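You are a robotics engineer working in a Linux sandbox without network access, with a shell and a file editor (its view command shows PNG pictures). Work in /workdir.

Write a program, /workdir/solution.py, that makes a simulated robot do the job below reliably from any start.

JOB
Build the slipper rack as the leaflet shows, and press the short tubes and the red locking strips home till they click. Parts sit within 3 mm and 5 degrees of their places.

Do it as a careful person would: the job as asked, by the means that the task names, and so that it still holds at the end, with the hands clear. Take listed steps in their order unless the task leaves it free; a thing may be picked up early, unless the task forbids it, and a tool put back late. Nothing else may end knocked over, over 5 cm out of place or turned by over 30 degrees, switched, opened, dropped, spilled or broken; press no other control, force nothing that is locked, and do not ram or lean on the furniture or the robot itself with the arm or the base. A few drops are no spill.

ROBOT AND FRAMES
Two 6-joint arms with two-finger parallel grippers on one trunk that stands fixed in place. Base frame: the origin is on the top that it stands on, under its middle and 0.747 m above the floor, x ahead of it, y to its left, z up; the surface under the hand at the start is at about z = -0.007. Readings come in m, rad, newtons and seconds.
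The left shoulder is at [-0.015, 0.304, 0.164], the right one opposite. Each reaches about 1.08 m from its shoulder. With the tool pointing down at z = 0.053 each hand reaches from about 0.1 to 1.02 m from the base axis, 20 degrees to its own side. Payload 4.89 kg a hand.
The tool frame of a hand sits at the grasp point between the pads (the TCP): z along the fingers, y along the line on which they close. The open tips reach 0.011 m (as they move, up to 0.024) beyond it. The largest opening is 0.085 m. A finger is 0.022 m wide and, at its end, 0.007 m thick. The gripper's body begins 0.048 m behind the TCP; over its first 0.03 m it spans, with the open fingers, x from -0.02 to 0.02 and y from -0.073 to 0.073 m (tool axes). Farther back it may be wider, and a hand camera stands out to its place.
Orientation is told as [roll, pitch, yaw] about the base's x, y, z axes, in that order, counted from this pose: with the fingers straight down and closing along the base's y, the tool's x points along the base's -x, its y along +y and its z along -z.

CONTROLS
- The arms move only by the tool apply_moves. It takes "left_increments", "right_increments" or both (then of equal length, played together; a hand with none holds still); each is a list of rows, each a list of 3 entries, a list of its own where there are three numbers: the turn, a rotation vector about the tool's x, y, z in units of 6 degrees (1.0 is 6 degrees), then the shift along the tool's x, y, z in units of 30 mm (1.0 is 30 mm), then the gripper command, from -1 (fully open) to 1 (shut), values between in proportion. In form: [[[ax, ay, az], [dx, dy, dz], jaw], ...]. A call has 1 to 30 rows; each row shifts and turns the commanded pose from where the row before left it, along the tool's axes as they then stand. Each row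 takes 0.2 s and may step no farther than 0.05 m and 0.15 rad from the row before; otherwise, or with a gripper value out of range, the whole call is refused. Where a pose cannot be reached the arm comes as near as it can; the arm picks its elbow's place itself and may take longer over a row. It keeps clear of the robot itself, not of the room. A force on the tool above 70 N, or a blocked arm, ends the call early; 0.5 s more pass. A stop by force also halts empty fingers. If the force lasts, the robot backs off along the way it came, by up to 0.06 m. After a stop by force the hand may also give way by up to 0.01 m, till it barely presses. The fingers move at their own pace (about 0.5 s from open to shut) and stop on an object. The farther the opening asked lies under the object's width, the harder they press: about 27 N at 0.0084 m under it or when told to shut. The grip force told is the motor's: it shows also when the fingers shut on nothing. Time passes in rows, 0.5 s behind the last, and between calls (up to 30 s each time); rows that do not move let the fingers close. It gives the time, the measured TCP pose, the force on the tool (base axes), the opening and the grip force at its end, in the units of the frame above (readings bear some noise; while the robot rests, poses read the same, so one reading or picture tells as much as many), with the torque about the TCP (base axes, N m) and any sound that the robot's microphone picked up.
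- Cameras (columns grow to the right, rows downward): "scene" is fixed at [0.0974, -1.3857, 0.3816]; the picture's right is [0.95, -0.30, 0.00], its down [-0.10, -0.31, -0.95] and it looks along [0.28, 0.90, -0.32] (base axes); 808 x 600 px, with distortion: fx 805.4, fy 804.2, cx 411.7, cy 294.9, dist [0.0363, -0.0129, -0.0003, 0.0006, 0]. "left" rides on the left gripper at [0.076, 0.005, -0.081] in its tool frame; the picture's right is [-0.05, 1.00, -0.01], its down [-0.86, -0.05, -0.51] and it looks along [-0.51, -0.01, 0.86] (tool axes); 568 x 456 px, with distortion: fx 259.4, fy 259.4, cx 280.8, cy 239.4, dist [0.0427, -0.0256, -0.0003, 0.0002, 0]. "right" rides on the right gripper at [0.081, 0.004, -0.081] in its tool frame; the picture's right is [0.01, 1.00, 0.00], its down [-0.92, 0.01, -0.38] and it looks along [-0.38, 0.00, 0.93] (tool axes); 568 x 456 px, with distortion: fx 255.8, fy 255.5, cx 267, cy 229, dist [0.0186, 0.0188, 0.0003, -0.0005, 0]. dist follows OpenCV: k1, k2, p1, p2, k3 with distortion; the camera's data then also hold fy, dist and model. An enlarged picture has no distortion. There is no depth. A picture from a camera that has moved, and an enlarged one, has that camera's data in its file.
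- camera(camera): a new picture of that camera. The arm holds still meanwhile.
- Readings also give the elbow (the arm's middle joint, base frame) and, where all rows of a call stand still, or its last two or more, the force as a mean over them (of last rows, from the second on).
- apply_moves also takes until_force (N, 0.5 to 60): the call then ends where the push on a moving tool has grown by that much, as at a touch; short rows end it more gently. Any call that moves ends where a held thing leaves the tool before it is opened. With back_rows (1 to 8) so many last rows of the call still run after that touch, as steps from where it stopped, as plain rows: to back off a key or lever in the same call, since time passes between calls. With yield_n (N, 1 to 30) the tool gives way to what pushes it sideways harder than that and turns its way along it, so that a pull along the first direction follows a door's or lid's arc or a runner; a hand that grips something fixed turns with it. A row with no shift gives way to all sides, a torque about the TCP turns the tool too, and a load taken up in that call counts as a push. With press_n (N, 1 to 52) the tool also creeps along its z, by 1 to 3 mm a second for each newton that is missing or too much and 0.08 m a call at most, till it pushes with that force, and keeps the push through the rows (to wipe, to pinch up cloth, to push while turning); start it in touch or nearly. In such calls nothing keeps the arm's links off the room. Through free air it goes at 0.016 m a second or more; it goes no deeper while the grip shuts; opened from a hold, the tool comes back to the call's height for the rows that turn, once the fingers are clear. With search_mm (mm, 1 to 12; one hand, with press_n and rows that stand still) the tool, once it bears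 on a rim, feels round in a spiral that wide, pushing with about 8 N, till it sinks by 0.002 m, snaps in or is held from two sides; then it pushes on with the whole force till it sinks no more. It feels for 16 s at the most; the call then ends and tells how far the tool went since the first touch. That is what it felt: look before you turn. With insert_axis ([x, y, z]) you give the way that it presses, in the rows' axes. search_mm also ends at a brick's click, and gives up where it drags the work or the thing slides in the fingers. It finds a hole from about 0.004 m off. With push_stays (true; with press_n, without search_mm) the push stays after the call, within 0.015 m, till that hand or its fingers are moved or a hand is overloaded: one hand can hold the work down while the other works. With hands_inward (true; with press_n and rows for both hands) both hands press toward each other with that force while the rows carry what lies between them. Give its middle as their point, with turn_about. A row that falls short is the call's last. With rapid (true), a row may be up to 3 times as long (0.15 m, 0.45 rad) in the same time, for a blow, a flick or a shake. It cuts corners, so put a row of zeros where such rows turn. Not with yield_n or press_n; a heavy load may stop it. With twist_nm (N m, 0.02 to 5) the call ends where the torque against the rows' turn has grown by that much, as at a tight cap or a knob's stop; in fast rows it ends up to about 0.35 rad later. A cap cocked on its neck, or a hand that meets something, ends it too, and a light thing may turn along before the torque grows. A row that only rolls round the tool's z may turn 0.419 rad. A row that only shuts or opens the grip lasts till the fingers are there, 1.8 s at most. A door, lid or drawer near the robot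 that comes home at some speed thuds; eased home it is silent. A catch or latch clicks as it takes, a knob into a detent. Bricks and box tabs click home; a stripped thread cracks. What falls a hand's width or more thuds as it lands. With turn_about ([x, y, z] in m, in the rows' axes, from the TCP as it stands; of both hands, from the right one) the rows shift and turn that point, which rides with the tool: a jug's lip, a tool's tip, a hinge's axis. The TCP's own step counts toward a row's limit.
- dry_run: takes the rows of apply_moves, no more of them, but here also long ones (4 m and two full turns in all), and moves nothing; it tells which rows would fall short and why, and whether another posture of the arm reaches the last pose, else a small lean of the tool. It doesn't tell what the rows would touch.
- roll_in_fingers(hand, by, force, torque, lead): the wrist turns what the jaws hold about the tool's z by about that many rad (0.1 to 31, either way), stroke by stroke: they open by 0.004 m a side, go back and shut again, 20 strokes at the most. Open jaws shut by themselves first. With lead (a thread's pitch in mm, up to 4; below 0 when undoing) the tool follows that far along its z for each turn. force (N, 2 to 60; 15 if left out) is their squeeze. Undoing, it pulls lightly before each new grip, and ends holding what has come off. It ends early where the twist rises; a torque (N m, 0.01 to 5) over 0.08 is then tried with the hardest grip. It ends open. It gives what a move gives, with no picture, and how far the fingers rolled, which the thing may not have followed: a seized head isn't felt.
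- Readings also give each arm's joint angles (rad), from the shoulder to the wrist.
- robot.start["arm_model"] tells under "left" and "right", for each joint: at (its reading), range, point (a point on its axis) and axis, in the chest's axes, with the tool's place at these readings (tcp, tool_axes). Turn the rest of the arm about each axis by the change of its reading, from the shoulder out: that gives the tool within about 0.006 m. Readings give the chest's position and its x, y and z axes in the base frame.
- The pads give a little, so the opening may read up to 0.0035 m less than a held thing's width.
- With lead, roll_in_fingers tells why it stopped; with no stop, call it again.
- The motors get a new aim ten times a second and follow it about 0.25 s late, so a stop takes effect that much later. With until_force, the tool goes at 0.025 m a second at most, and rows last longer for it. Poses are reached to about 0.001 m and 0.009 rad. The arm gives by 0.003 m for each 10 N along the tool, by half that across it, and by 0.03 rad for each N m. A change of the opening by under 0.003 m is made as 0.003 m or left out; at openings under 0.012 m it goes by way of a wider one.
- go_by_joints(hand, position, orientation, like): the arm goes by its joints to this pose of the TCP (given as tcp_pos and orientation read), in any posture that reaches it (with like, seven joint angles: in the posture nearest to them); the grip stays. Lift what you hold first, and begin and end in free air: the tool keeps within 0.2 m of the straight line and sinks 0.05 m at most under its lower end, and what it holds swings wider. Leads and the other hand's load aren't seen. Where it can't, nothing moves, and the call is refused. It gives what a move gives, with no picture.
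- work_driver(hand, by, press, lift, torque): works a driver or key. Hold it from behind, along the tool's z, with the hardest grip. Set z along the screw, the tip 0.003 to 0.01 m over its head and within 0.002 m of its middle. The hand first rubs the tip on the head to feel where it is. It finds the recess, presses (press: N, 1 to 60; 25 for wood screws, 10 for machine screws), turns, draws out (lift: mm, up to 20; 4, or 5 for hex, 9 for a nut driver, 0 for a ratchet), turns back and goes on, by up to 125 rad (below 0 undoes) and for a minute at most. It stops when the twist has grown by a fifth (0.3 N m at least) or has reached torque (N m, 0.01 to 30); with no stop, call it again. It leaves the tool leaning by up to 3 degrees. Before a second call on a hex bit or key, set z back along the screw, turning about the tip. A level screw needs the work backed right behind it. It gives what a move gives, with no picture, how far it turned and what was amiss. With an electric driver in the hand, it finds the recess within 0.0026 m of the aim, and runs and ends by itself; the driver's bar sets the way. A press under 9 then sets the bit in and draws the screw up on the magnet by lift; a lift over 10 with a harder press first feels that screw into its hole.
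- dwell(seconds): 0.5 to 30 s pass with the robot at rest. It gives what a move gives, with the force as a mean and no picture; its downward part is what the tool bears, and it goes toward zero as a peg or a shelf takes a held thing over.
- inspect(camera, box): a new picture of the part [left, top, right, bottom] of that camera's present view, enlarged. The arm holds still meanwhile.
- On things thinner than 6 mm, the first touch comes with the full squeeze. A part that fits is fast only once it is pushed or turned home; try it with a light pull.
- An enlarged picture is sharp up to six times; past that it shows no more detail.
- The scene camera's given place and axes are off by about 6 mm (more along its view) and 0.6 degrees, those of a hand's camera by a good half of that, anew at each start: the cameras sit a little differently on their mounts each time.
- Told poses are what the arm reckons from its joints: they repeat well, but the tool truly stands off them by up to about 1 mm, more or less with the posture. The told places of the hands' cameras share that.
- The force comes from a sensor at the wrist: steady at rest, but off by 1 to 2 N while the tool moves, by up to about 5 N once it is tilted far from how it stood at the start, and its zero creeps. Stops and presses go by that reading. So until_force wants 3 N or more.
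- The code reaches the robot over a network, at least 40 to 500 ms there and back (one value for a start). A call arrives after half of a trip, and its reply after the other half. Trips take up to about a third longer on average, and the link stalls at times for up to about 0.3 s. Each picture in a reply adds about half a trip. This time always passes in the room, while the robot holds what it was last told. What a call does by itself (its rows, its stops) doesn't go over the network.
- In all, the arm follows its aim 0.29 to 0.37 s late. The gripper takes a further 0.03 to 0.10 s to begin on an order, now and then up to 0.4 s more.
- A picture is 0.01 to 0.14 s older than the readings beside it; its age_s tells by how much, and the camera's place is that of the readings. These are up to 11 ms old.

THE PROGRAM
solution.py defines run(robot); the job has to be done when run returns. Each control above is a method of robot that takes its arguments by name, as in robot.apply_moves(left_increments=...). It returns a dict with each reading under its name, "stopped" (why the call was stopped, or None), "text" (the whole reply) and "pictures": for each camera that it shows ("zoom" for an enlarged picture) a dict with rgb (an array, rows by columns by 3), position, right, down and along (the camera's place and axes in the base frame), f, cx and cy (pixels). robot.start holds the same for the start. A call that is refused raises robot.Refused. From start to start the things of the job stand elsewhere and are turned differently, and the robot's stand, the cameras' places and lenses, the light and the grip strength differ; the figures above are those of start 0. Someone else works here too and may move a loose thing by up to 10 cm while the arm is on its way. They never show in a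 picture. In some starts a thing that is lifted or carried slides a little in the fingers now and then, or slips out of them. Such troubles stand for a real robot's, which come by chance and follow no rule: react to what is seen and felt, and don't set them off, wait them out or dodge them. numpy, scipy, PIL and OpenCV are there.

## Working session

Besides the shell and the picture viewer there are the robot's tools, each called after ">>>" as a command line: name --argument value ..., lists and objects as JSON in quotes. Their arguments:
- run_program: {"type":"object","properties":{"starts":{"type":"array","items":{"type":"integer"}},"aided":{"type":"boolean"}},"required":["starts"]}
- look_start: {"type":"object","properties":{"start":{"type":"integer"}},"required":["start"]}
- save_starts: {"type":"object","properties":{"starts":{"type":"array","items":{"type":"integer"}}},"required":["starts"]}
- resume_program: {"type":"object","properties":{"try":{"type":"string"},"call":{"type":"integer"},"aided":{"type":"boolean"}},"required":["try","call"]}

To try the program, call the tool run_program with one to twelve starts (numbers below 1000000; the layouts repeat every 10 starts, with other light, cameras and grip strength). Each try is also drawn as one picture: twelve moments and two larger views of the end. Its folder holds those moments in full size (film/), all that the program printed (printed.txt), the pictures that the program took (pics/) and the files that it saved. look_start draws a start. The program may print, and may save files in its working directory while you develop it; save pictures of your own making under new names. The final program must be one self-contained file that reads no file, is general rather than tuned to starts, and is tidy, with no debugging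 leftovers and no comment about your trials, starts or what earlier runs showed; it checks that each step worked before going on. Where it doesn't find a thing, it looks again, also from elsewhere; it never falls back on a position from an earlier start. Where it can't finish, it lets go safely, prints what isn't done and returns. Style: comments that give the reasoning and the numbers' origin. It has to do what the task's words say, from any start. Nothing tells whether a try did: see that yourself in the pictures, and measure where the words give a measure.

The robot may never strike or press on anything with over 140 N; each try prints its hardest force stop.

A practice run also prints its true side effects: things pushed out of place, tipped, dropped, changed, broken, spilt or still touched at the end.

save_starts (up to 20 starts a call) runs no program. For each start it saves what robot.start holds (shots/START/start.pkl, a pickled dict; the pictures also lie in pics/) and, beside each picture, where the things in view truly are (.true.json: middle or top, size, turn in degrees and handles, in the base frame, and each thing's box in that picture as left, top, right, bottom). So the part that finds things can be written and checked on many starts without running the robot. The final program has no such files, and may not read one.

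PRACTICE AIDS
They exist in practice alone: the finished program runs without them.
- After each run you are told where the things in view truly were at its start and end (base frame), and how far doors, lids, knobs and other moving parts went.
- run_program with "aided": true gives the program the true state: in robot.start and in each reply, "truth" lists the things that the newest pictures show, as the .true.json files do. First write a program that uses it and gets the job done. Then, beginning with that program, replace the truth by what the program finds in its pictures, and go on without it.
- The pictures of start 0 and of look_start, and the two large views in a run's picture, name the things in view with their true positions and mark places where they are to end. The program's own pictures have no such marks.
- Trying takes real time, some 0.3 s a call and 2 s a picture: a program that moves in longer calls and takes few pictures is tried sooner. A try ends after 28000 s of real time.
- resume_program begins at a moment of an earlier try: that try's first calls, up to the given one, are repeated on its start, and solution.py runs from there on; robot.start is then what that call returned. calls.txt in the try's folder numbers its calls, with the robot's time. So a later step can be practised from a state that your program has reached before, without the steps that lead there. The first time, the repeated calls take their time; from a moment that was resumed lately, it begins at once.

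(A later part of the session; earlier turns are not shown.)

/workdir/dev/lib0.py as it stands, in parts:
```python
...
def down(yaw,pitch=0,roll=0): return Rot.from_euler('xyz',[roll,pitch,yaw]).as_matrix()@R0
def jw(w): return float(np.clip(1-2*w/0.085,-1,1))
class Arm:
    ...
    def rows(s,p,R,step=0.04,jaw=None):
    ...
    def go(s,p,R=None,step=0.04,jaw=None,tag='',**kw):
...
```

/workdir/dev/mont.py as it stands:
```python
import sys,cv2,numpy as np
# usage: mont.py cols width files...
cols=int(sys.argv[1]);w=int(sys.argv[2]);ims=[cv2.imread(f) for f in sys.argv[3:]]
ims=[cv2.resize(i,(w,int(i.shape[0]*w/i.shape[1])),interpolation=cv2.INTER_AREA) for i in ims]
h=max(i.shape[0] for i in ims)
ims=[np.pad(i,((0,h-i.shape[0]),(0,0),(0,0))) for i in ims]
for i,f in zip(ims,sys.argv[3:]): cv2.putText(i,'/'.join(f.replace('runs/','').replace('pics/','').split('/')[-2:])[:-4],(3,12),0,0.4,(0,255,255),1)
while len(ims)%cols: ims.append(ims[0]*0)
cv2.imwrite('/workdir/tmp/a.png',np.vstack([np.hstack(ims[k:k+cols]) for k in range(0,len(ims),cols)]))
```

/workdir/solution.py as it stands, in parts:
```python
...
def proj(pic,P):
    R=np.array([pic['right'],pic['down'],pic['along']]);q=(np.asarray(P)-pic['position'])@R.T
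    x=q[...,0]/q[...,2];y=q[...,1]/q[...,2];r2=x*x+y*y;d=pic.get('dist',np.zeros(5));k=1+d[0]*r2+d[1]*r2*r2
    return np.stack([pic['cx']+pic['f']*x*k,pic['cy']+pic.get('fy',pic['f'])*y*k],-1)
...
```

View /workdir/tmp/a.png

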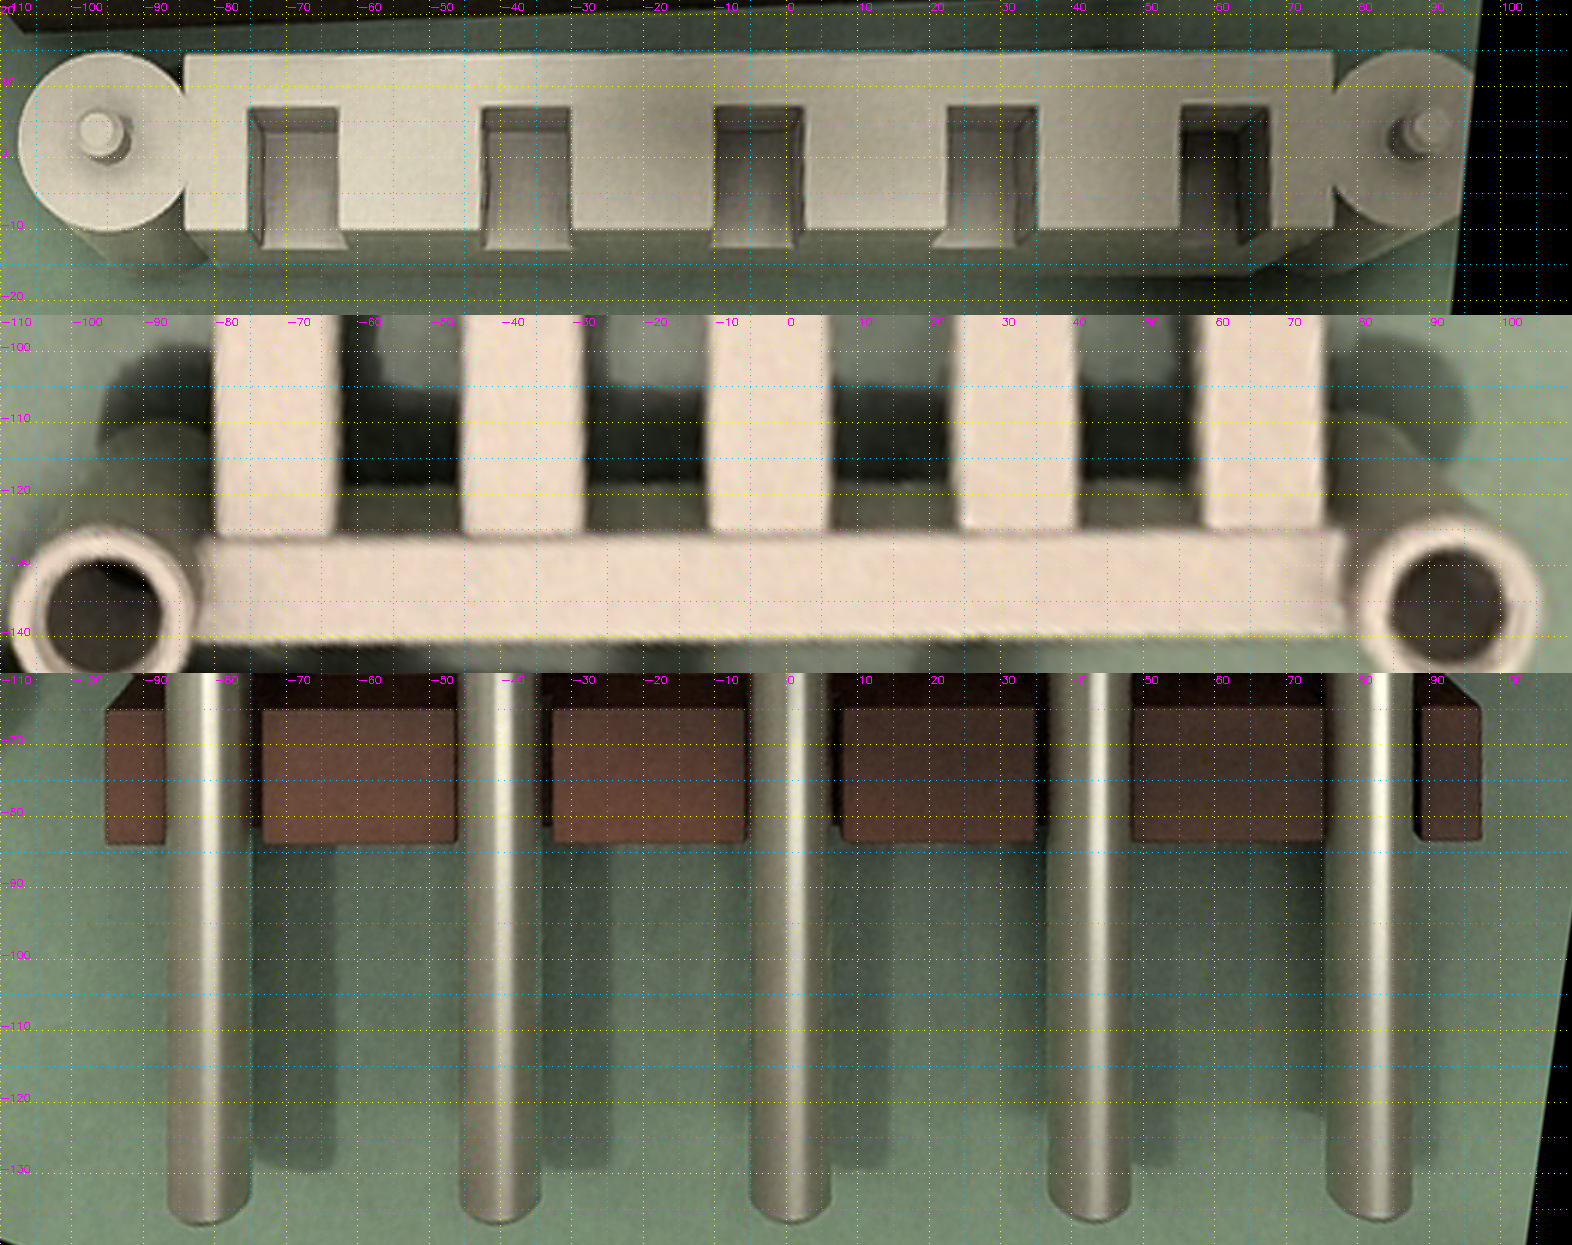

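```bash
cd /workdir
cat dev/lib0.py > solution.py; cat >> solution.py <<'EOF'
import re
def run(robot):
    st={'last':robot.start}
    A=Arm(robot,'right',st);L=Arm(robot,'left',st)
    A.show=L.show=lambda tag='':None
    L.go([0.47,0,0.4]);L.go([0.42,0.3,0.42])
    A.go([0.42,-0.74,0.35],down(0));A.go([0.42,-0.45,0.35])
    q1=-0.6;u=np.array([np.cos(q1),np.sin(q1),0]);v=np.array([-u[1],u[0],0]);B=np.array([0.06,-0.42,0])
    first=True
    for z in (0.03,0.11,0.15,0.2,0.3,0.4):
        out=[]
        for q7 in (-170,-135,-90,-45,0,45,90,135,170):
            R=down(q1-np.radians(q7));rows=[];p0,Ra=A.cp,A.cR
            poses=[(B+0.134*v+0.3*u+[0,0,z],down(q1))]+[(B+0.134*v+r*u+[0,0,z],R) for r in np.arange(0.3,0.035,-0.01)]
            for p,Rb in poses:
                rows.append([list(np.degrees(Rot.from_matrix(Ra.T@Rb).as_rotvec())/6),list(Ra.T@(p-p0)/0.03),jw(0.035)]);p0,Ra=p,Rb
            r=robot.dry_run(right_increments=rows)
            if first: print(r['text'][:700],[k for k in r]);first=False
            m=re.search(r'rows? (\d+)',r['text'])
            out.append(round(0.3-0.01*(int(m.group(1))-2),2) if m else None)
        print(z,out)
EOF
```

```text
(no output)
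```

>>> run_program --starts '[4]'

```text
start 4: the program ran to its end; ended at 24 s after 58 calls; force stops 0; side effects: none; picture: runs/008_start4/film.png
truly, at the start (base frame, m): slipper rack base middle [0.293, -0.43, 0.01], turned -85.0 degrees; side bar middle [0.245, -0.705, 0.011], turned -88.0 degrees; side bar middle [0.247, -0.75, 0.011], turned -90.0 degrees; long tube middle [0.386, -0.051, 0.008], turned 178.0 degrees; long tube middle [0.385, -0.091, 0.008], turned 178.0 degrees; long tube middle [0.384, -0.134, 0.008], turned 178.0 degrees; long tube middle [0.383, -0.173, 0.008], turned 178.0 degrees; long tube middle [0.382, -0.213, 0.008], turned 178.0 degrees; short tube middle [0.219, -0.648, 0.064], turned 130.0 degrees; short tube middle [0.264, -0.646, 0.064], turned 6.0 degrees; short tube middle [0.308, -0.644, 0.064], turned -36.0 degrees; short tube middle [0.353, -0.642, 0.064], turned -161.0 degrees; locking strip middle [0.287, -0.812, -0.003], turned -92.0 degrees; locking strip middle [0.286, -0.946, -0.003], turned -114.0 degrees; tube rest middle [0.384, -0.133, 0.0], turned -92.0 degrees; shine brush middle [0.33, 0.039, 0.014], turned 21.0 degrees
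truly, at the end (base frame, m): slipper rack base middle [0.293, -0.43, 0.01], turned -85.0 degrees; side bar middle [0.245, -0.705, 0.011], turned -88.0 degrees; side bar middle [0.247, -0.75, 0.011], turned -90.0 degrees; long tube middle [0.386, -0.051, 0.008], turned 178.0 degrees; long tube middle [0.385, -0.091, 0.008], turned 178.0 degrees; long tube middle [0.384, -0.134, 0.008], turned 178.0 degrees; long tube middle [0.383, -0.173, 0.008], turned 178.0 degrees; long tube middle [0.382, -0.213, 0.008], turned 178.0 degrees; short tube middle [0.219, -0.648, 0.064], turned 130.0 degrees; short tube middle [0.264, -0.646, 0.064], turned 6.0 degrees; short tube middle [0.308, -0.644, 0.064], turned -36.0 degrees; short tube middle [0.353, -0.642, 0.064], turned -161.0 degrees; locking strip middle [0.287, -0.812, -0.003], turned -92.0 degrees; locking strip middle [0.286, -0.946, -0.003], turned -114.0 degrees; leaflet middle [0.539, -0.533, 0.124], turned -91.0 degrees; tube holder middle [0.286, -0.645, 0.004], turned -87.0 degrees
right hand would fall short: row 12, 13, 14, 15, 16, 17, 18, 19, 20, 21, 22, 23, 24, 25, 26, 27, 28 (row 12: the arm would meet the robot's body; short by 0.007 m and 0.0 rad; no clear posture reaches the last pose from here) ['stopped', 'text', 'right hand would fall short', 'pictures']
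0.03 [0.2, 0.2, 0.2, 0.2, 0.2, 0.2, 0.2, 0.2, 0.2]
0.11 [0.13, 0.13, 0.16, 0.13, 0.16, 0.13, 0.16, 0.13, 0.13]
0.15 [0.09, 0.13, 0.15, 0.13, 0.13, 0.13, 0.15, 0.13, 0.1]
0.2 [0.08, 0.12, 0.13, 0.12, 0.08, 0.12, 0.13, 0.12, 0.09]
0.3 [None, None, None, None, None, None, None, None, None]
0.4 [None, None, None, None, None, None, None, None, None]
```

```bash
cd /workdir
cat > dev/p1.py <<'EOF'
"""Builds the slipper rack with the right arm and its hand camera.

Steps, in the leaflet's order: four short tubes ("posts") into the base, two side bars onto them
with the notches inward, five long tubes into the notches, two red strips onto the bars' pins.

The rack stands so near the right arm that the arm's shoulder housing sweeps through it. So the
base is first slid outward, and every grasp and path is checked against a model of arm and parts.
Things are found by fitting their edges to pictures. Lengths are in metres, angles in radians, and
poses are 4 x 4 matrices in the base frame.
"""
import itertools

import cv2
import numpy as np
from scipy.spatial.transform import Rotation

# ---------------------------------------------------------------------------------------- frames

X, Y, Z = np.eye(3)


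def shift(x=0.0, y=0.0, z=0.0):
    pose = np.eye(4)
    pose[:3, 3] = x, y, z
    return pose


def nudge(step):
    """Pose(s) from six numbers each: a shift and a rotation vector."""
    step = np.asarray(step, float)
    pose = np.zeros(step.shape[:-1] + (4, 4))
    pose[..., :3, :3] = Rotation.from_rotvec(step[..., 3:].reshape(-1, 3)).as_matrix().reshape(
        step.shape[:-1] + (3, 3))
    pose[..., :3, 3] = step[..., :3]
    pose[..., 3, 3] = 1
    return pose


def turn(axis, angle):
    return nudge([0, 0, 0, *(axis * angle)])


def flat(x, y, z, yaw):
    return nudge([x, y, z, 0, 0, yaw])


def inv(pose):
    return np.linalg.inv(pose)


def apply(pose, points):
    """Points (m x 3) carried by one pose, or by each of a stack of poses."""
    return points @ np.swapaxes(pose[..., :3, :3], -1, -2) + pose[..., None, :3, 3]


def offset(start, end):
    """The six numbers that nudge one pose into another, in the first one's axes."""
    step = inv(start) @ end
    return np.r_[step[:3, 3], Rotation.from_matrix(step[:3, :3]).as_rotvec()]


def yaw_of(pose):
    return np.arctan2(pose[1, 0], pose[0, 0])


def length(vectors):
    return np.linalg.norm(vectors, axis=-1)


def unit(vectors):
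    return vectors / (length(vectors)[..., None] + 1e-12)


def spread(half, step):
    """Values from -half to half, zero among them."""
    return np.arange(-round(half / step), round(half / step) + 1) * step


DOWN = turn(Y, np.pi)           # the tool's axes at orientation [0, 0, 0]
UPRIGHT = turn(Y, -np.pi / 2)   # stands a part's x axis up

# ----------------------------------------------------------------------------------------- parts
# Sizes of a kit of scale 1, measured in rectified close-ups; the scale of the kit at hand is found
# with the camera. A part's x axis runs along it. Tubes have their origin in the middle, all else
# under the middle. The base's slats run along its y; a bar's notches open toward its -y.

SOCKET_X, SOCKET_Y, SOCKET_TOP, SOCKET_R, BORE_R = 0.095, 0.138, 0.040, 0.013, 0.0083
SLAT_PITCH, SLAT_HALF, RAIL_HALF, SLAT_TOP = 0.036, 0.009, 0.008, 0.032
POST_HALF, POST_R, POST_SEAT = 0.070, 0.008, 0.014
BAR_HALF, BAR_BODY, BAR_TOP, BAR_SEAT, PIN = 0.013, 0.084, 0.035, 0.134, 0.005
NOTCH_PITCH, NOTCH_HALF, NOTCH_WALL, NOTCH_DEPTH = 0.034, 0.0066, 0.005, 0.013
TUBE_HALF, TUBE_R, CHAMFER = 0.1422, 0.006, 0.001
STRIP_HALF, STRIP_TOP = 0.108, 0.012
REST_X, REST_Y, REST_TOP, REST_PITCH = 0.090, 0.100, 0.018, 0.042
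HOLDER_X, HOLDER_Y, HOLDER_TOP, HOLDER_PITCH, HOLDER_FLOOR = 0.092, 0.019, 0.026, 0.046, 0.005
LEAFLET_HALF, LEAFLET_SLOPE, LEAFLET_LEAN = 0.210, 0.297, 0.47   # an A3 sheet, the same at any scale

WIDTH = {"post": 2 * POST_R, "tube": 2 * TUBE_R, "bar": 2 * BAR_HALF, "strip": 2 * BAR_HALF,
         "base": 2 * SLAT_HALF}
RODS = {"post": (POST_HALF, POST_R), "tube": (TUBE_HALF, TUBE_R)}
CORNERS = list(itertools.product((1, -1), (-1, 1)))

# Each kind's bulk as rounded boxes: (middle, half sizes, rounding added all round).
BULK = {
    "base": [((0, 0, SLAT_TOP / 2), (2 * SLAT_PITCH + SLAT_HALF, SOCKET_Y + RAIL_HALF, SLAT_TOP / 2), 0)]
    + [((a * SOCKET_X, b * SOCKET_Y, SOCKET_TOP / 2), (0.007, 0.007, SOCKET_TOP / 2 - 0.006), 0.006)
       for a, b in CORNERS],
    "post": [((0, 0, 0), (POST_HALF - POST_R, 0, 0), POST_R)],
    "tube": [((0, 0, 0), (TUBE_HALF - TUBE_R, 0, 0), TUBE_R)],
    "bar": [((0, 0, BAR_TOP / 2), (STRIP_HALF - 0.006, BAR_HALF - 0.006, BAR_TOP / 2 - 0.006), 0.006)],
    "strip": [((0, 0, STRIP_TOP / 2), (STRIP_HALF, BAR_HALF, STRIP_TOP / 2), 0)],
    "rest": [((0, 0, 0.002), (REST_X, REST_Y, 0.002), 0)]
    + [((a * (REST_X - 0.01), 0, REST_TOP / 2), (0.01, REST_Y, REST_TOP / 2), 0) for a in (1, -1)],
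    "holder": [((0, 0, HOLDER_TOP / 2), (HOLDER_X, HOLDER_Y, HOLDER_TOP / 2), 0)],
}
LEAFLET_FACE = turn(Y, LEAFLET_LEAN)   # from the middle of its foot: x into the sheet, z up along it


class Thing:
    """A thing on the bench, where it was last seen."""

    def __init__(self, kind, pose, scale):
        self.kind, self.pose, self.scale = kind, pose, scale
        self.slot = None   # its pose in the base's frame once it is built in

    def at(self, pose):
        return Thing(self.kind, pose, self.scale)

    def boxes(self):
        """(pose, half sizes, rounding) of each box of its bulk."""
        if self.kind == "leaflet":
            return [(self.pose @ LEAFLET_FACE @ shift(0.01, 0, LEAFLET_SLOPE / 2),
                     np.array([0.01, LEAFLET_HALF, LEAFLET_SLOPE / 2]), 0.0)]
        k = self.scale
        return [(self.pose @ shift(*np.multiply(middle, k)), np.multiply(half, k), rounding * k)
                for middle, half, rounding in BULK[self.kind]]

    def balls(self):
        """Its bulk as balls (x, y, z, radius) 12 mm apart at most, so that no tube fits between."""
        balls = []
        for pose, half, rounding in self.boxes():
            grid = np.array(list(itertools.product(
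                *[np.linspace(-h, h, int(np.ceil(h / 0.006)) + 1) for h in half])))
            grid = grid[(np.abs(grid) > half - 1e-9).sum(1) >= 2]   # the edges are enough
            balls.append(np.c_[apply(pose, grid), np.full(len(grid), rounding)])
        return np.vstack(balls)


def clearance(balls, things):
    """The least gap between balls (x, y, z, radius) and things; 0.05 if it is wider than that."""
    balls, least = balls.reshape(-1, 4), 0.05
    for thing in things:
        for pose, half, rounding in thing.boxes():
            out = np.abs((balls[:, :3] - pose[:3, 3]) @ pose[:3, :3]) - half
            gaps = length(np.maximum(out, 0)) + np.minimum(out.max(1), 0) - rounding - balls[:, 3]
            least = min(least, gaps.min())
    return least


# ------------------------------------------------------------------------------------- the arm
# Link lengths from robot.start["arm_model"]; the radii of the housings as seen in the pictures.

UPPER_ARM, FOREARM, WRIST_LINK, HAND_LENGTH, SIDESTEP = 0.425, 0.392, 0.100, 0.242, 0.134
HOUSING_END, HOUSING_R = 0.158, 0.063
TIP, PALM = 0.024, 0.048   # nearly shut fingers end this far beyond the TCP; the palm lies behind it


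def hand_balls(opening):
    """Fingers, linkage, body and camera as balls in the tool's frame."""
    pad = opening / 2
    side = [(x, pad + 0.004, z, 0.004) for x in (-0.007, 0.007) for z in (TIP - 0.004, 0.01, 0, -0.01)]
    side += [(0, pad + 0.014, -0.026, 0.016), (0, pad / 2 + 0.04, -0.05, 0.02), (0, 0.054, -0.075, 0.02)]
    return np.array(side + [(x, -y, z, r) for x, y, z, r in side]
                    + [(0, 0, -0.078, 0.03), (0, 0, -0.11, 0.042), (0, 0, -0.15, 0.042),
                       (0, 0, -0.19, 0.042), (0.085, 0, -0.092, 0.027)])


class Arm:
    """Kinematics of the right arm, elbow up and wrist down, for stacks of tool poses.

    A pose is told by its "stance": heading of the arm, reach and height of the wrist from the
    shoulder, slope of the wrist link, and the last two joints. Moving evenly from one stance to
    another swings the shoulder housing through no more than the angle between them.
    """

    def __init__(self, start):
        self.shoulder = np.add(start["chest position"], start["arm_model"]["right"]["point"][0])

    @staticmethod
    def _axes(heading):
        ahead = np.outer(np.cos(heading), X) + np.outer(np.sin(heading), Y)
        return ahead, np.cross(Z, ahead)

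    def stances(self, poses):
        tool_x, tool_y, tool_z, tcp = np.moveaxis(np.asarray(poses)[:, :3], 2, 0)
        wrist = tcp - HAND_LENGTH * tool_z - self.shoulder
        reach = np.sqrt(np.maximum(length(wrist[:, :2]) ** 2 - SIDESTEP ** 2, 0))
        heading = np.arctan2(wrist[:, 1], wrist[:, 0]) - np.arctan2(SIDESTEP, reach)
        ahead, aside = self._axes(heading)
        link = unit(np.cross(tool_z, aside))
        return np.c_[heading, reach, wrist[:, 2], np.arctan2(link[:, 2], (link * ahead).sum(1)),
                     np.arccos(np.clip((tool_z * aside).sum(1), -1, 1)),
                     np.arctan2((tool_y * link).sum(1), -(tool_x * link).sum(1))]

    def _wrist(self, stances):
        ahead, aside = self._axes(stances[:, 0])
        link = np.cos(stances[:, 3:4]) * ahead + np.sin(stances[:, 3:4]) * Z
        return self.shoulder + SIDESTEP * aside + stances[:, 1:2] * ahead + stances[:, 2:3] * Z, link

    def poses(self, stances):
        aside = self._axes(stances[:, 0])[1]
        wrist, link = self._wrist(stances)
        tool_z = np.cos(stances[:, 4:5]) * aside + np.sin(stances[:, 4:5]) * np.cross(aside, link)
        tool_x = -np.cos(stances[:, 5:]) * link - np.sin(stances[:, 5:]) * np.cross(tool_z, link)
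        poses = np.tile(np.eye(4), (len(stances), 1, 1))
        poses[:, :3] = np.stack([tool_x, np.cross(tool_z, tool_x), tool_z, wrist + HAND_LENGTH * tool_z], 2)
        return poses

    def room(self, poses, opening, things, load=None):
        """The least gap of arm, hand and load (balls in the tool's frame) to the things and to the
        arm itself over all poses; below zero if one of them is out of reach."""
        poses = np.asarray(poses)
        stances = self.stances(poses)
        heading, reach, height, slope, bend, roll = stances.T
        out, up = reach - WRIST_LINK * np.cos(slope), height - WRIST_LINK * np.sin(slope)
        span = np.hypot(out, up)
        # Under 0.16 the forearm meets the shoulder; the last joint ends at 3.05 rad.
        if (reach.min() < 0.06 or span.min() < 0.162 or span.max() > 0.79 or np.abs(roll).max() > 2.98
                or np.abs(bend - np.pi / 2).max() > 1.25):
            return -1.0
        lean = np.arctan2(out, up) - np.arccos((UPPER_ARM ** 2 + span ** 2 - FOREARM ** 2) / (2 * UPPER_ARM * span))
        if lean.min() < -1.45:
            return -1.0
        ahead, aside = self._axes(heading)
        wrist, link = self._wrist(stances)
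        root = self.shoulder + SIDESTEP * aside
        upper = UPPER_ARM * (np.sin(lean)[:, None] * ahead + np.cos(lean)[:, None] * Z)
        knee = wrist - WRIST_LINK * link
        trunk = [(self.shoulder + 0 * aside, self.shoulder + HOUSING_END * aside, HOUSING_R),
                 (root, root + upper, 0.055),
                 (self.shoulder + 0 * aside, self.shoulder * [1, 1, 0] + 0 * aside, 0.07)]
        limbs = trunk[:2] + [(wrist, knee, 0.048), (knee, knee - SIDESTEP * aside, 0.048),
                             (knee - SIDESTEP * aside, self.shoulder + upper, 0.045)]
        balls = [np.c_[a + (b - a) * t, np.full(len(poses), radius)]
                 for a, b, radius in limbs for t in np.linspace(0, 1, 7)]
        hand = hand_balls(opening)
        spare = np.full(len(hand), 0.012)   # the controller's own margin, found with dry_run
        if load is not None:
            hand, spare = np.vstack([hand, load]), np.r_[spare, np.zeros(len(load))]
        middles = apply(poses, hand[:, :3])
        least = clearance(np.vstack(balls + [np.c_[middles.reshape(-1, 3), np.tile(hand[:, 3], len(poses))]]),
                          things)
        for a, b, radius in trunk:
            rel, axis = middles - a[:, None], (b - a)[:, None]
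            along = np.clip((rel * axis).sum(2) / (axis * axis).sum(2), 0, 1)
            least = min(least, (length(rel - along[..., None] * axis) - radius - hand[:, 3] - spare).min())
        return least

EOF
cat > dev/p2.py <<'EOF'

# ---------------------------------------------------------------------------------------- vision
# An outline is a list of edge points with their directions, running so that the thing lies on
# the left as the camera sees it.

def stroke(start, end, count):
    start, end = np.array(start, float), np.array(end, float)
    along = (np.arange(count)[:, None] + 0.8) / (count + 0.6)   # keeps off the corners
    return np.c_[start + along * (end - start), np.tile(unit(end - start), (count, 1))]


def arc(middle, radius, first, last, count):
    angles = first + (np.arange(count) + 0.5) / count * (last - first)
    out = np.c_[np.cos(angles), np.sin(angles), 0 * angles]
    return np.c_[middle + radius * out, np.sign(last - first) * np.cross(Z, out)]


def and_turned(*pieces):
    """The pieces and their copies half a turn round."""
    edges = np.vstack(pieces)
    return np.vstack([edges, edges * [-1, -1, 1, -1, -1, 1]])


def top_outlines():
    """The upper faces of the things that are found by them."""
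    inner, outer = SOCKET_Y - RAIL_HALF, SOCKET_Y + RAIL_HALF
    base = [stroke((0.078, outer, SLAT_TOP), (-0.078, outer, SLAT_TOP), 24)]
    for i in range(-2, 3):
        x = i * SLAT_PITCH + SLAT_HALF
        base.append(stroke((x, -inner, SLAT_TOP), (x, inner, SLAT_TOP), 14))
        if i < 2:
            base.append(stroke((x, inner, SLAT_TOP), (x + SLAT_PITCH - 2 * SLAT_HALF, inner, SLAT_TOP), 4))
    for x in (SOCKET_X, -SOCKET_X):
        base.append(arc((x, SOCKET_Y, SOCKET_TOP - 0.002), BORE_R, np.pi, -np.pi, 14))
        base.append(arc((x, SOCKET_Y, SOCKET_TOP - 0.0005), SOCKET_R - 0.0003, -np.pi, np.pi, 14))
    h, z = BAR_HALF, BAR_TOP
    bar = [stroke((BAR_BODY, h, z), (-BAR_BODY, h, z), 24), and_turned(arc((SOCKET_X, 0, z), h, -2.1, 2.1, 12))]
    stops = [-BAR_BODY] + [i * NOTCH_PITCH + a * NOTCH_HALF for i in range(-2, 3) for a in (-1, 1)] + [BAR_BODY]
    bar += [stroke((a, -h, z), (b, -h, z), 3) for a, b in zip(stops[::2], stops[1::2])]
    for a, b in zip(stops[1::2], stops[2::2]):
        path = [(a, -h, z), (a, NOTCH_WALL, z), (b, NOTCH_WALL, z), (b, -h, z)]
        bar += [stroke(p, q, 3) for p, q in zip(path, path[1:])]
    rest = [stroke((REST_X, (i + 0.17) * REST_PITCH, REST_TOP), (REST_X, (i + 0.83) * REST_PITCH, REST_TOP), 5)
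            for i in range(-2, 2)] + [stroke((0.065, REST_Y, 0.003), (-0.065, REST_Y, 0.003), 16)]
    x, y, z = HOLDER_X, HOLDER_Y, HOLDER_TOP / 2
    rise = LEAFLET_FACE[:3, 2] * 0.12
    leaflet = [stroke(LEAFLET_HALF * Y, -LEAFLET_HALF * Y, 60),
               stroke(-LEAFLET_HALF * Y, rise - LEAFLET_HALF * Y, 10),
               stroke(rise + LEAFLET_HALF * Y, LEAFLET_HALF * Y, 10)]
    return {"base": and_turned(*base), "bar": np.vstack(bar), "rest": and_turned(*rest),
            "leaflet": np.vstack(leaflet)}


TOP_OUTLINES = top_outlines()
CHANNEL = {"base": "white", "bar": "white", "leaflet": "white", "strip": "red", "rest": "red",
           "holder": "red", "post": "steel", "tube": "steel"}


def rod_outline(half, radius, eyes):
    """Silhouette of a chamfered rod along x, from each eye."""
    toward = unit(eyes * [0, 1, 1])[:, None]
    side = np.cross(toward, X)
    along, angles = np.linspace(-0.93, 0.93, 24)[:, None] * half * X, np.linspace(-1.0, 1.0, 9)[:, None]
    points, directions = [], []
    for sign in (1, -1):
        points.append(along - sign * radius * side)
        directions.append(np.broadcast_to(sign * X, points[-1].shape))
        beyond = (sign * eyes[:, 0] - half)[:, None, None]
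        steep = np.abs(beyond) > length(eyes[:, 1:])[:, None, None]   # decides which chamfer rim shows
        bulge = np.where(beyond > 0, -toward, toward)
        points.append(sign * (half - CHAMFER * steep) * X
                      + (radius - CHAMFER * ~steep) * (np.cos(angles) * bulge + np.sin(angles) * sign * side))
        directions.append(np.cos(angles) * sign * side - np.sin(angles) * bulge)
    points = np.concatenate(points, 1)
    return points, np.concatenate(directions, 1), np.ones(points.shape[:2], bool)


def box_outline(middle, half, eyes):
    """Silhouette of a box: the edges between a face that the eye sees and one that it doesn't."""
    points, directions, used = [], [], []
    for axis, (a, b) in itertools.product(range(3), CORNERS):
        run, first, second = np.roll(np.eye(3), -axis, 0) * [[1], [a], [b]]
        centre = middle + (first + second) * half
        edge = stroke(centre - run * half, centre + run * half, (20, 9, 2)[axis])[:, :3]
        sees_first, sees_second = (eyes - centre) @ first > 0, (eyes - centre) @ second > 0
        points.append(np.broadcast_to(edge, (len(eyes),) + edge.shape))
        directions.append(np.where(sees_first, 1, -1)[:, None, None] * np.cross(first, second) + 0 * edge)
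        used.append(np.repeat((sees_first != sees_second)[:, None], len(edge), 1))
    return np.concatenate(points, 1), np.concatenate(directions, 1), np.concatenate(used, 1)


def outline(thing, eyes):
    """Edge points, their directions and which of them count, for each eye; all in the thing's frame."""
    k = thing.scale
    if thing.kind in RODS:
        return rod_outline(*np.multiply(RODS[thing.kind], k), eyes)
    if thing.kind not in TOP_OUTLINES:
        middle, half, _ = BULK[thing.kind][0]
        return box_outline(np.multiply(middle, k), np.multiply(half, k), eyes)
    edges = np.broadcast_to(TOP_OUTLINES[thing.kind], (len(eyes),) + TOP_OUTLINES[thing.kind].shape)
    return edges[..., :3] * (1 if thing.kind == "leaflet" else k), edges[..., 3:], np.ones(edges.shape[:2], bool)


def blocked(eye, points, boxes):
    """Which points lie behind one of the boxes, seen from the eye."""
    hidden = np.zeros(len(points), bool)
    for pose, half, rounding in boxes:
        origin, rays = (eye - pose[:3, 3]) @ pose[:3, :3], (points - eye) @ pose[:3, :3] + 1e-12
        low, high = (-half - rounding - origin) / rays, (half + rounding - origin) / rays
        enter, leave = np.minimum(low, high).max(1), np.maximum(low, high).min(1)
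        hidden |= (enter < leave) & (leave > 0) & (enter < 0.99)
    return hidden


def sample(image, pixels):
    """Bilinear values of an image at pixels (n x m x 2)."""
    pixels = pixels.astype(np.float32)
    return np.concatenate([cv2.remap(image, part[..., 0], part[..., 1], cv2.INTER_LINEAR)
                           for part in np.array_split(pixels, len(pixels) // 30000 + 1)])


class Mount:
    """How the hand camera truly sits, as a step from its told pose."""

    def __init__(self):
        self.error = np.eye(4)


class View:
    """A picture from the hand camera."""

    def __init__(self, picture, tool, opening, mount):
        self.tool, self.mount = tool, mount
        self.told = shift(*picture["position"])
        self.told[:3, :3] = Rotation.from_matrix(
            np.transpose([picture["right"], picture["down"], picture["along"]])).as_matrix()
        self.focal = np.array([picture["f"], picture.get("fy", picture["f"])])
        self.centre = np.array([picture["cx"], picture["cy"]]) - 0.5   # told from the pixels' corner
        self.lens = np.array(picture.get("dist", np.zeros(5)), float)
        self.rgb = cv2.GaussianBlur(np.asarray(picture["rgb"], np.float32), (0, 0), 0.7)
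        red, green, _ = np.moveaxis(self.rgb, 2, 0)
        # White stands out from the green bench best in red light; red and wood do so by their hue.
        self.channels = {"white": red.copy(), "red": red - green, "steel": red.copy()}
        # Edges are weighed against the light around them, so that shadows don't matter.
        self.light = cv2.GaussianBlur((red + green) / 2, (0, 0), 3) + 15
        self.open = self._past_hand(opening)
        self._slopes = {}

    @property
    def pose(self):
        return self.told @ self.mount.error

    @property
    def eye(self):
        return self.pose[:3, 3]

    def _past_hand(self, opening):
        """1 for the pixels that the fingers leave free, else 0."""
        rows, columns = self.light.shape
        grid = np.dstack(np.meshgrid(np.arange(1.5, columns, 4), np.arange(1.5, rows, 4)))
        rays = np.dstack([(grid - self.centre) / self.focal, np.ones(grid.shape[:2])])
        boxes = [(self.tool @ shift(0, side * (opening / 2 + y), z), np.array(half), 0.0) for side in (1, -1)
                 for y, z, half in ((0.005, 0.002, (0.013, 0.006, 0.024)), (0.02, -0.03, (0.016, 0.018, 0.018)),
                                    (0.03, -0.055, (0.021, 0.035, 0.02)))]
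        free = ~blocked(self.eye, apply(self.pose, rays.reshape(-1, 3)), boxes).reshape(grid.shape[:2])
        free[[0, -1]] = free[:, [0, -1]] = False
        return cv2.resize(free.astype(np.float32), (columns, rows), interpolation=cv2.INTER_NEAREST)

    def project(self, points, pose=None):
        pose = self.pose if pose is None else pose
        local = (points - pose[:3, 3]) @ pose[:3, :3]
        ideal = np.clip(local[..., :2] / np.maximum(local[..., 2:], 1e-4), -3, 3)
        r2 = np.minimum((ideal ** 2).sum(-1, keepdims=True), 2.6)   # the lens model ends at the corners
        k1, k2, p1, p2 = self.lens[:4]
        bent = ideal * (1 + k1 * r2 + k2 * r2 ** 2 + 2 * (ideal @ [p2, p1])[..., None]) + r2 * [p2, p1]
        return self.centre + self.focal * bent

    def edge_pixels(self, points, directions):
        """Pixels of edge points, and the unit normals there that point into the thing."""
        pixels = self.project(points)
        run = unit(self.project(points + 2e-4 * directions) - pixels)
        return pixels, np.stack([run[..., 1], -run[..., 0]], -1)

    def slopes(self, channel, blur):
        """The channel's gradient, its size squashed to under 1 so that faint edges count too."""
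        if (channel, blur) not in self._slopes:
            self._slopes[channel, blur] = squashed_slopes(self.channels[channel], self.light, self.open, blur)
        return self._slopes[channel, blur]


def squashed_slopes(image, light, free, blur):
    image = cv2.GaussianBlur(image, (0, 0), 0.8)
    slope = np.dstack([cv2.Sobel(image, -1, 1, 0), cv2.Sobel(image, -1, 0, 1)]) / 8
    slope *= (free / (length(slope) + 0.04 * light + 1e-6))[..., None]   # half way at 4 % a pixel
    return cv2.GaussianBlur(slope, (0, 0), blur) * np.hypot(1, blur / 1.6) if blur else slope


def scores(views, thing, poses, blur):
    """How well the thing's edges agree with the views at each of many poses, about 0 to 1."""
    total, count = 0.0, 0.0
    for view in views:
        points, directions, used = outline(thing, apply(inv(poses), view.eye[None])[:, 0])
        keep = used.any(0)
        pixels, normals = view.edge_pixels(apply(poses, points[:, keep]),
                                           directions[:, keep] @ np.swapaxes(poses[:, :3, :3], 1, 2))
        slope = sample(view.slopes(CHANNEL[thing.kind], blur), pixels)
        across = (slope * normals).sum(-1)
        if thing.kind in RODS:   # steel may be lighter or darker than what lies behind it
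            across = 2 * np.abs(across) - length(slope)
        total = total + (across * used[:, keep]).sum(1)
        count = count + (np.maximum(sample(view.open, pixels), 0.3) * used[:, keep]).sum(1)
    return total / count


def best_near(views, thing, steps, blur):
    """The best of the poses that the steps (a list of values for each of the six axes) lead to."""
    poses = thing.pose @ nudge(np.array(list(itertools.product(*steps))))
    marks = np.concatenate([scores(views, thing, part, blur) for part in np.array_split(poses, len(poses) // 3000 + 1)])
    return poses[marks.argmax()]


def scan(views, thing, window, yaws, count=1):
    """The best places for a thing that is shifted within the window (x from, to, y from, to) and
    turned about the vertical: (score, pose), best first. Its outline is slid over the views,
    redrawn as from straight above at the outline's height."""
    cell = 0.002
    level = shift(*-thing.pose[:2, 3]) @ thing.pose
    points, directions, used = outline(thing, apply(inv(level), np.array([[0.0, 0.0, 5.0]])))
    points, directions = apply(level, points[used]), directions[used] @ level[:3, :3].T
    height = np.median(points[:, 2])
    points, directions = (a[np.abs(points[:, 2] - height) < 0.016] for a in (points, directions))
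    border = int(length(points[:, :2]).max() / cell) + 2
    xs, ys = (np.arange(a - border * cell, b + (border + 0.5) * cell, cell) for a, b in (window[:2], window[2:]))
    ground = np.stack(np.meshgrid(xs, ys, [height]), -1)[:, :, 0]
    field, seen = 0.0, 0.0
    for view in views:
        pixels = view.project(ground)
        free = cv2.erode(sample(view.open, pixels), np.ones((3, 3)))
        slope = squashed_slopes(sample(view.channels[CHANNEL[thing.kind]], pixels),
                                sample(view.light, pixels) * 1.5, free, 0)
        field, seen = field + (doubled(slope) if thing.kind in RODS else slope), seen + free
    field = (field / np.maximum(seen, 1)[..., None]).astype(np.float32)
    best, best_yaw = -np.inf, 0.0
    for yaw in yaws:
        spin = turn(Z, yaw)[:3, :3]
        cells = np.round((points @ spin.T)[:, :2] / cell).astype(int) + border
        normals = unit(np.cross(Z, directions @ spin.T)[:, :2])
        template = np.zeros((2 * border + 1, 2 * border + 1, 2), np.float32)
        np.add.at(template, (cells[:, 1], cells[:, 0]), doubled(normals) if thing.kind in RODS else normals)
        marks = cv2.matchTemplate(field, template, cv2.TM_CCORR) / len(points)
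        best, best_yaw = np.maximum(marks, best), np.where(marks > best, yaw, best_yaw)
    found = []
    for _ in range(count):
        row, column = np.unravel_index(best.argmax(), best.shape)
        yaw = best_yaw[row, column]
        found.append((best[row, column], flat(xs[column + border], ys[row + border], 0, yaw) @ level))
        reach = np.array([np.cos(yaw), np.sin(yaw)]) * border   # the same thing, slid along itself
        cv2.line(best, *(tuple(int(v) for v in (column, row) + a * reach) for a in (1, -1)), -1.0, 11)
    return found


def find_edges(view, thing, others, reach):
    """Looks for the thing's edges within reach (m) of where they should be. Gives the outline's
    points in sight, the edge pixel for each, its normal, and how plain the edge is (0 to 1)."""
    points, directions, used = outline(thing, apply(inv(thing.pose), view.eye[None]))
    points, directions = points[used], directions[used]
    world = apply(thing.pose, points)
    pixels, normals = view.edge_pixels(world, directions @ thing.pose[:3, :3].T)
    shown = (sample(view.open, pixels[None])[0] > 0.99) & ~blocked(
        view.eye, world, [box for other in others for box in other.boxes()])
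    points, world, pixels, normals = points[shown], world[shown], pixels[shown], normals[shown]
    if not len(points):
        return points, pixels, normals, np.zeros(0)
    width = np.maximum(reach * view.focal[0] / ((world - view.eye) @ view.pose[:3, 2]), 1.5)[:, None]
    steps = spread(width.max() + 1.5, 0.5)
    line = pixels[:, None] + steps[:, None] * normals[:, None]
    sideways = normals[:, None, ::-1] * [1, -1]
    profile = sum(sample(view.channels[CHANNEL[thing.kind]], line + a * sideways) for a in (-1.5, 0, 1.5)) / 3
    slope = np.gradient(profile, 0.5, axis=1) / sample(view.light, pixels[:, None])
    if thing.kind in RODS:
        slope = np.abs(slope)
    slope = np.maximum(slope, 0)
    before, here, after = slope[:, :-2], slope[:, 1:-1], slope[:, 2:]
    plain = here / (here + 0.025) * (here >= before) * (here > after) * (np.abs(steps[1:-1]) <= width)
    pick = np.arange(len(points)), (plain * np.exp(-0.5 * (steps[1:-1] / width) ** 2)).argmax(1)
    fine = 0.25 * (after[pick] - before[pick]) / np.maximum(2 * here[pick] - before[pick] - after[pick], 1e-9)
    return points, pixels + (steps[1:-1][pick[1]] + np.clip(fine, -0.25, 0.25))[:, None] * normals, normals, plain[pick]


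def fit(views, thing, freedom, others=(), reaches=(0.003, 0.002, 0.001, 0.001), calibrate=False):
    """Moves the thing so that its outline lies on the edges in the views. Freedom tells how far
    each of its six coordinates is in doubt. To calibrate, the kit's scale and the camera's mount are
    fitted too. Gives, for each view, the share of the outline in sight that lies on an edge."""
    mount = views[0].mount
    pose, scale, error = thing.pose, thing.scale, mount.error
    doubt = np.r_[freedom, [0.05, 0.005, 0.005, 0.01, 0.01, 0.01, 0.01] if calibrate else []] + 1e-7

    def misses(values, matches):
        thing.pose = pose @ nudge(values[:6])
        if calibrate:
            thing.scale, mount.error = scale * (1 + values[6]), error @ nudge(values[7:])
        return np.concatenate([((view.project(apply(thing.pose, points * thing.scale)) - pixels) * normals).sum(1)
                               for view, (points, pixels, normals, _) in zip(views, matches)])

    values = np.zeros(len(doubt))
    for reach in reaches:
        matches = [find_edges(view, thing, others, reach) for view in views]
        # An edge is good to half a pixel, or to 0.25 mm from near by, as the corners are rounded.
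        noise = np.concatenate([np.hypot(0.5, 0.00025 * view.focal[0] / length(apply(thing.pose, match[0]) - view.eye))
                                for view, match in zip(views, matches)])
        matches = [(points / thing.scale, *rest) for points, *rest in matches]
        plain = np.concatenate([match[3] for match in matches])
        slopes = np.transpose([misses(values + step, matches) - misses(values - step, matches)
                               for step in np.eye(len(values)) * 1e-5]) / 2e-5
        for _ in range(4):
            miss = misses(values, matches)
            weights = plain ** 2 / (noise ** 2 + (miss * 0.001 / reach) ** 2 * 2)
            weights /= 1 + (miss / noise * 0.0004 / reach) ** 2
            values = values - np.linalg.solve(slopes.T * weights @ slopes + np.diag(doubt ** -2),
                                              slopes.T @ (weights * miss) + values / doubt ** 2)
        miss = misses(values, matches)
    hits = np.split((np.abs(miss) < 2 * noise) & (plain > 0.35), np.cumsum([len(match[0]) for match in matches])[:-1])
    return np.array([hit.sum() / max(len(hit), 20) for hit in hits])

EOF
cat > dev/p3.py <<'EOF'

# ---------------------------------------------------------------------------------------- motion

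class Trouble(Exception):
    """A step didn't work; the text says how."""


def line(start, end, step=0.01):
    """Poses from start to end in a straight line, turning evenly; a radian counts as 0.3 m."""
    way = offset(start, end)
    count = int(max(length(way[:3]), 0.3 * length(way[3:])) / step) + 1
    return list(start @ nudge(np.linspace(0, 1, count + 1)[:, None] * way))


class Hand:
    """Sends one hand along poses. Rows count from the commanded pose, so that is kept here."""

    def __init__(self, robot, side):
        self.robot, self.side, self.reply = robot, side, robot.start
        self.aim, self.opening = self.pose, self.read("grip_width")
        self.snaps = 0

    def read(self, name):
        return np.array(self.reply[f"{self.side}_{name}"])

    @property
    def pose(self):
        pose = shift(*self.read("tcp_pos"))
        pose[:3, :3] = Rotation.from_euler("xyz", self.read("orientation")).as_matrix()
        return pose @ DOWN

    def _rows(self, poses):
        jaw = float(np.clip(1 - self.opening / 0.0425, -1, 1))
        ways = [offset(a, b) for a, b in zip([self.aim] + list(poses), poses)]
        return {f"{self.side}_increments":
                [[(np.degrees(way[3:]) / 6).tolist(), (way[:3] / 0.03).tolist(), jaw] for way in ways]}

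    def send(self, poses, **options):
        """One row for each pose. Gives whether all of them were run."""
        for first in range(0, len(poses), 30):
            part = [self.aim] + list(poses[first:first + 30])
            self.reply = self.robot.apply_moves(**self._rows(part[1:]), **options)
            self.snaps += sum(text.count("snap") + text.count("click")
                              for text in self.reply["text"].splitlines() if text.startswith("heard"))
            self.aim = part[-1]
            if self.reply["stopped"]:   # the commanded pose now lies on the way, where the tool got to
                way = [pose for a, b in zip(part, part[1:]) for pose in line(a, b, 0.0003)]
                self.aim = min(way, key=lambda pose: length(pose[:3, 3] - self.read("tcp_pos")))
            error = offset(self.aim, self.pose)
            if length(error[:3]) > 0.02 or length(error[3:]) > 0.05:
                self.aim = self.pose
                return False
            if self.reply["stopped"]:
                return False
        return True

    def reaches(self, path):
        """Whether the controller would follow the path without meeting the robot itself."""
        poses = [path[i] for i in np.linspace(0, len(path) - 1, min(len(path), 30)).round().astype(int)]
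        return f"{self.side} hand would fall short" not in self.robot.dry_run(**self._rows(poses))

    def follow(self, path, pace=0.04, rest=2):
        """Runs along a path at pace (m a row), starting and ending softly, then rests some rows."""
        ways = np.array([offset(a, b) for a, b in zip(path, path[1:])])
        marks = np.r_[0, np.cumsum(np.maximum(length(ways[:, :3]), 0.32 * length(ways[:, 3:])) + 1e-9)]
        count = int(marks[-1] / pace) + 4
        speeds = np.minimum(np.minimum(np.arange(count) + 1, count - np.arange(count)), 4)
        places = np.interp(np.cumsum(speeds) / speeds.sum() * marks[-1], marks, np.arange(len(path)))
        legs = np.minimum(places.astype(int), len(ways) - 1)
        poses = [path[leg] @ nudge((place - leg) * ways[leg]) for leg, place in zip(legs, places)]
        if not self.send(poses + [path[-1]] * rest):
            raise Trouble(f"the arm was stopped on its way ({self.reply['stopped']})")

    def go(self, pose, pace=0.03, rest=2):
        self.follow(line(self.aim, pose), pace, rest)

    def feel(self, pose, force, step=0.004):
        """Goes straight toward a pose until the push has grown by the force. Gives whether it has."""
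        return not self.send(line(self.aim, pose, step)[1:], until_force=force)

    def settle(self):
        """Takes out what friction in the joints has left between the aim and the tool."""
        goal, error = self.aim, offset(self.aim, self.pose)
        if length(error[:3]) > 0.0006 or length(error[3:]) > 0.004:
            self.aim = self.pose
            self.send([goal] * 2)

    def open_to(self, opening):
        self.opening = opening
        self.send([self.aim])
        return float(self.read("grip_width"))

EOF
cat > dev/build.sh <<'EOF'
#!/bin/bash
# build.sh [extra dev file]
cd /workdir; cat dev/p1.py dev/p2.py dev/p3.py > solution.py
[ -f dev/p4.py ] && cat dev/p4.py >> solution.py
for f in "$@"; do cat $f >> solution.py; done
python3 -c "import ast;ast.parse(open('solution.py').read())"
EOF
chmod +x dev/build.sh
cat > dev/x_survey.py <<'EOF'

def run(robot):
    import pickle
    hand,left,arm=Hand(robot,'right'),Hand(robot,'left'),Arm(robot.start)
    mount=Mount()
    cam=inv(hand.pose)@View(robot.start['pictures']['right'],hand.pose,0.085,mount).told
    up=left.aim.copy();up[2,3]=0.38
    left.follow(line(left.aim,up)+line(up,shift(0.42,0.33,0.4)@DOWN))
    b=[t for t in robot.start['truth'] if t['name']=='slipper rack base'][0];c=np.array(b['centre'])
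    def viewpoint(target,height,yaw,slant):
        tilt=np.arctan2(-cam[0,2],cam[2,2])-0.17
        eye=target+height*(Z-np.tan(slant)*turn(Z,yaw)[:3,0])
        return shift(*eye)@turn(Z,yaw)@turn(Y,tilt-slant)@DOWN@shift(*-cam[:3,3])
    out=[]
    up=hand.aim.copy();up[2,3]=0.36;hand.go(up)
    for name,t,h,yaw,sl in [('parts',np.array([0.28,-0.8,0]),0.46,0,0.05),('parts',np.array([0.28,-0.62,0]),0.46,0,-0.1),
        ('base0',np.array([0.33,-0.37,0]),0.46,0,0.05),('cal',c+[0.03,0,0],0.39,1.57,0.4),('cal',c+[0.03,0,0],0.42,1.57,-0.2),('rest',np.array([0.34,-0.1,0]),0.44,0,0.1),('cal',c+[0.03,0,0],0.39,-1.57,0.5),('cal',c+[0.03,0,0],0.42,-1.57,-0.2)]:
        goal=viewpoint(t,h,yaw,sl)
        a,bb=arm.stances([hand.aim,goal]);path=list(arm.poses(np.linspace(a,bb,30)))
        assert np.abs(path[0]-hand.aim).max()<1e-6
        room=arm.room(path,0.085,[]);ok=hand.reaches(path)
        if room<0 or not ok: print(name,yaw,sl,room,ok);continue
        hand.follow(path)
        r=robot.camera(camera='right');p=dict(r['pictures']['right']);p['rgb']=cv2.imencode('.png',p['rgb'])[1]
        out.append(dict(name=name,pic=p,tool=hand.pose,truth=r['truth'],opening=0.085))
    pickle.dump(out,open('survey.pkl','wb'))
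EOF
dev/build.sh dev/x_survey.py
```

```text
(no output)
```

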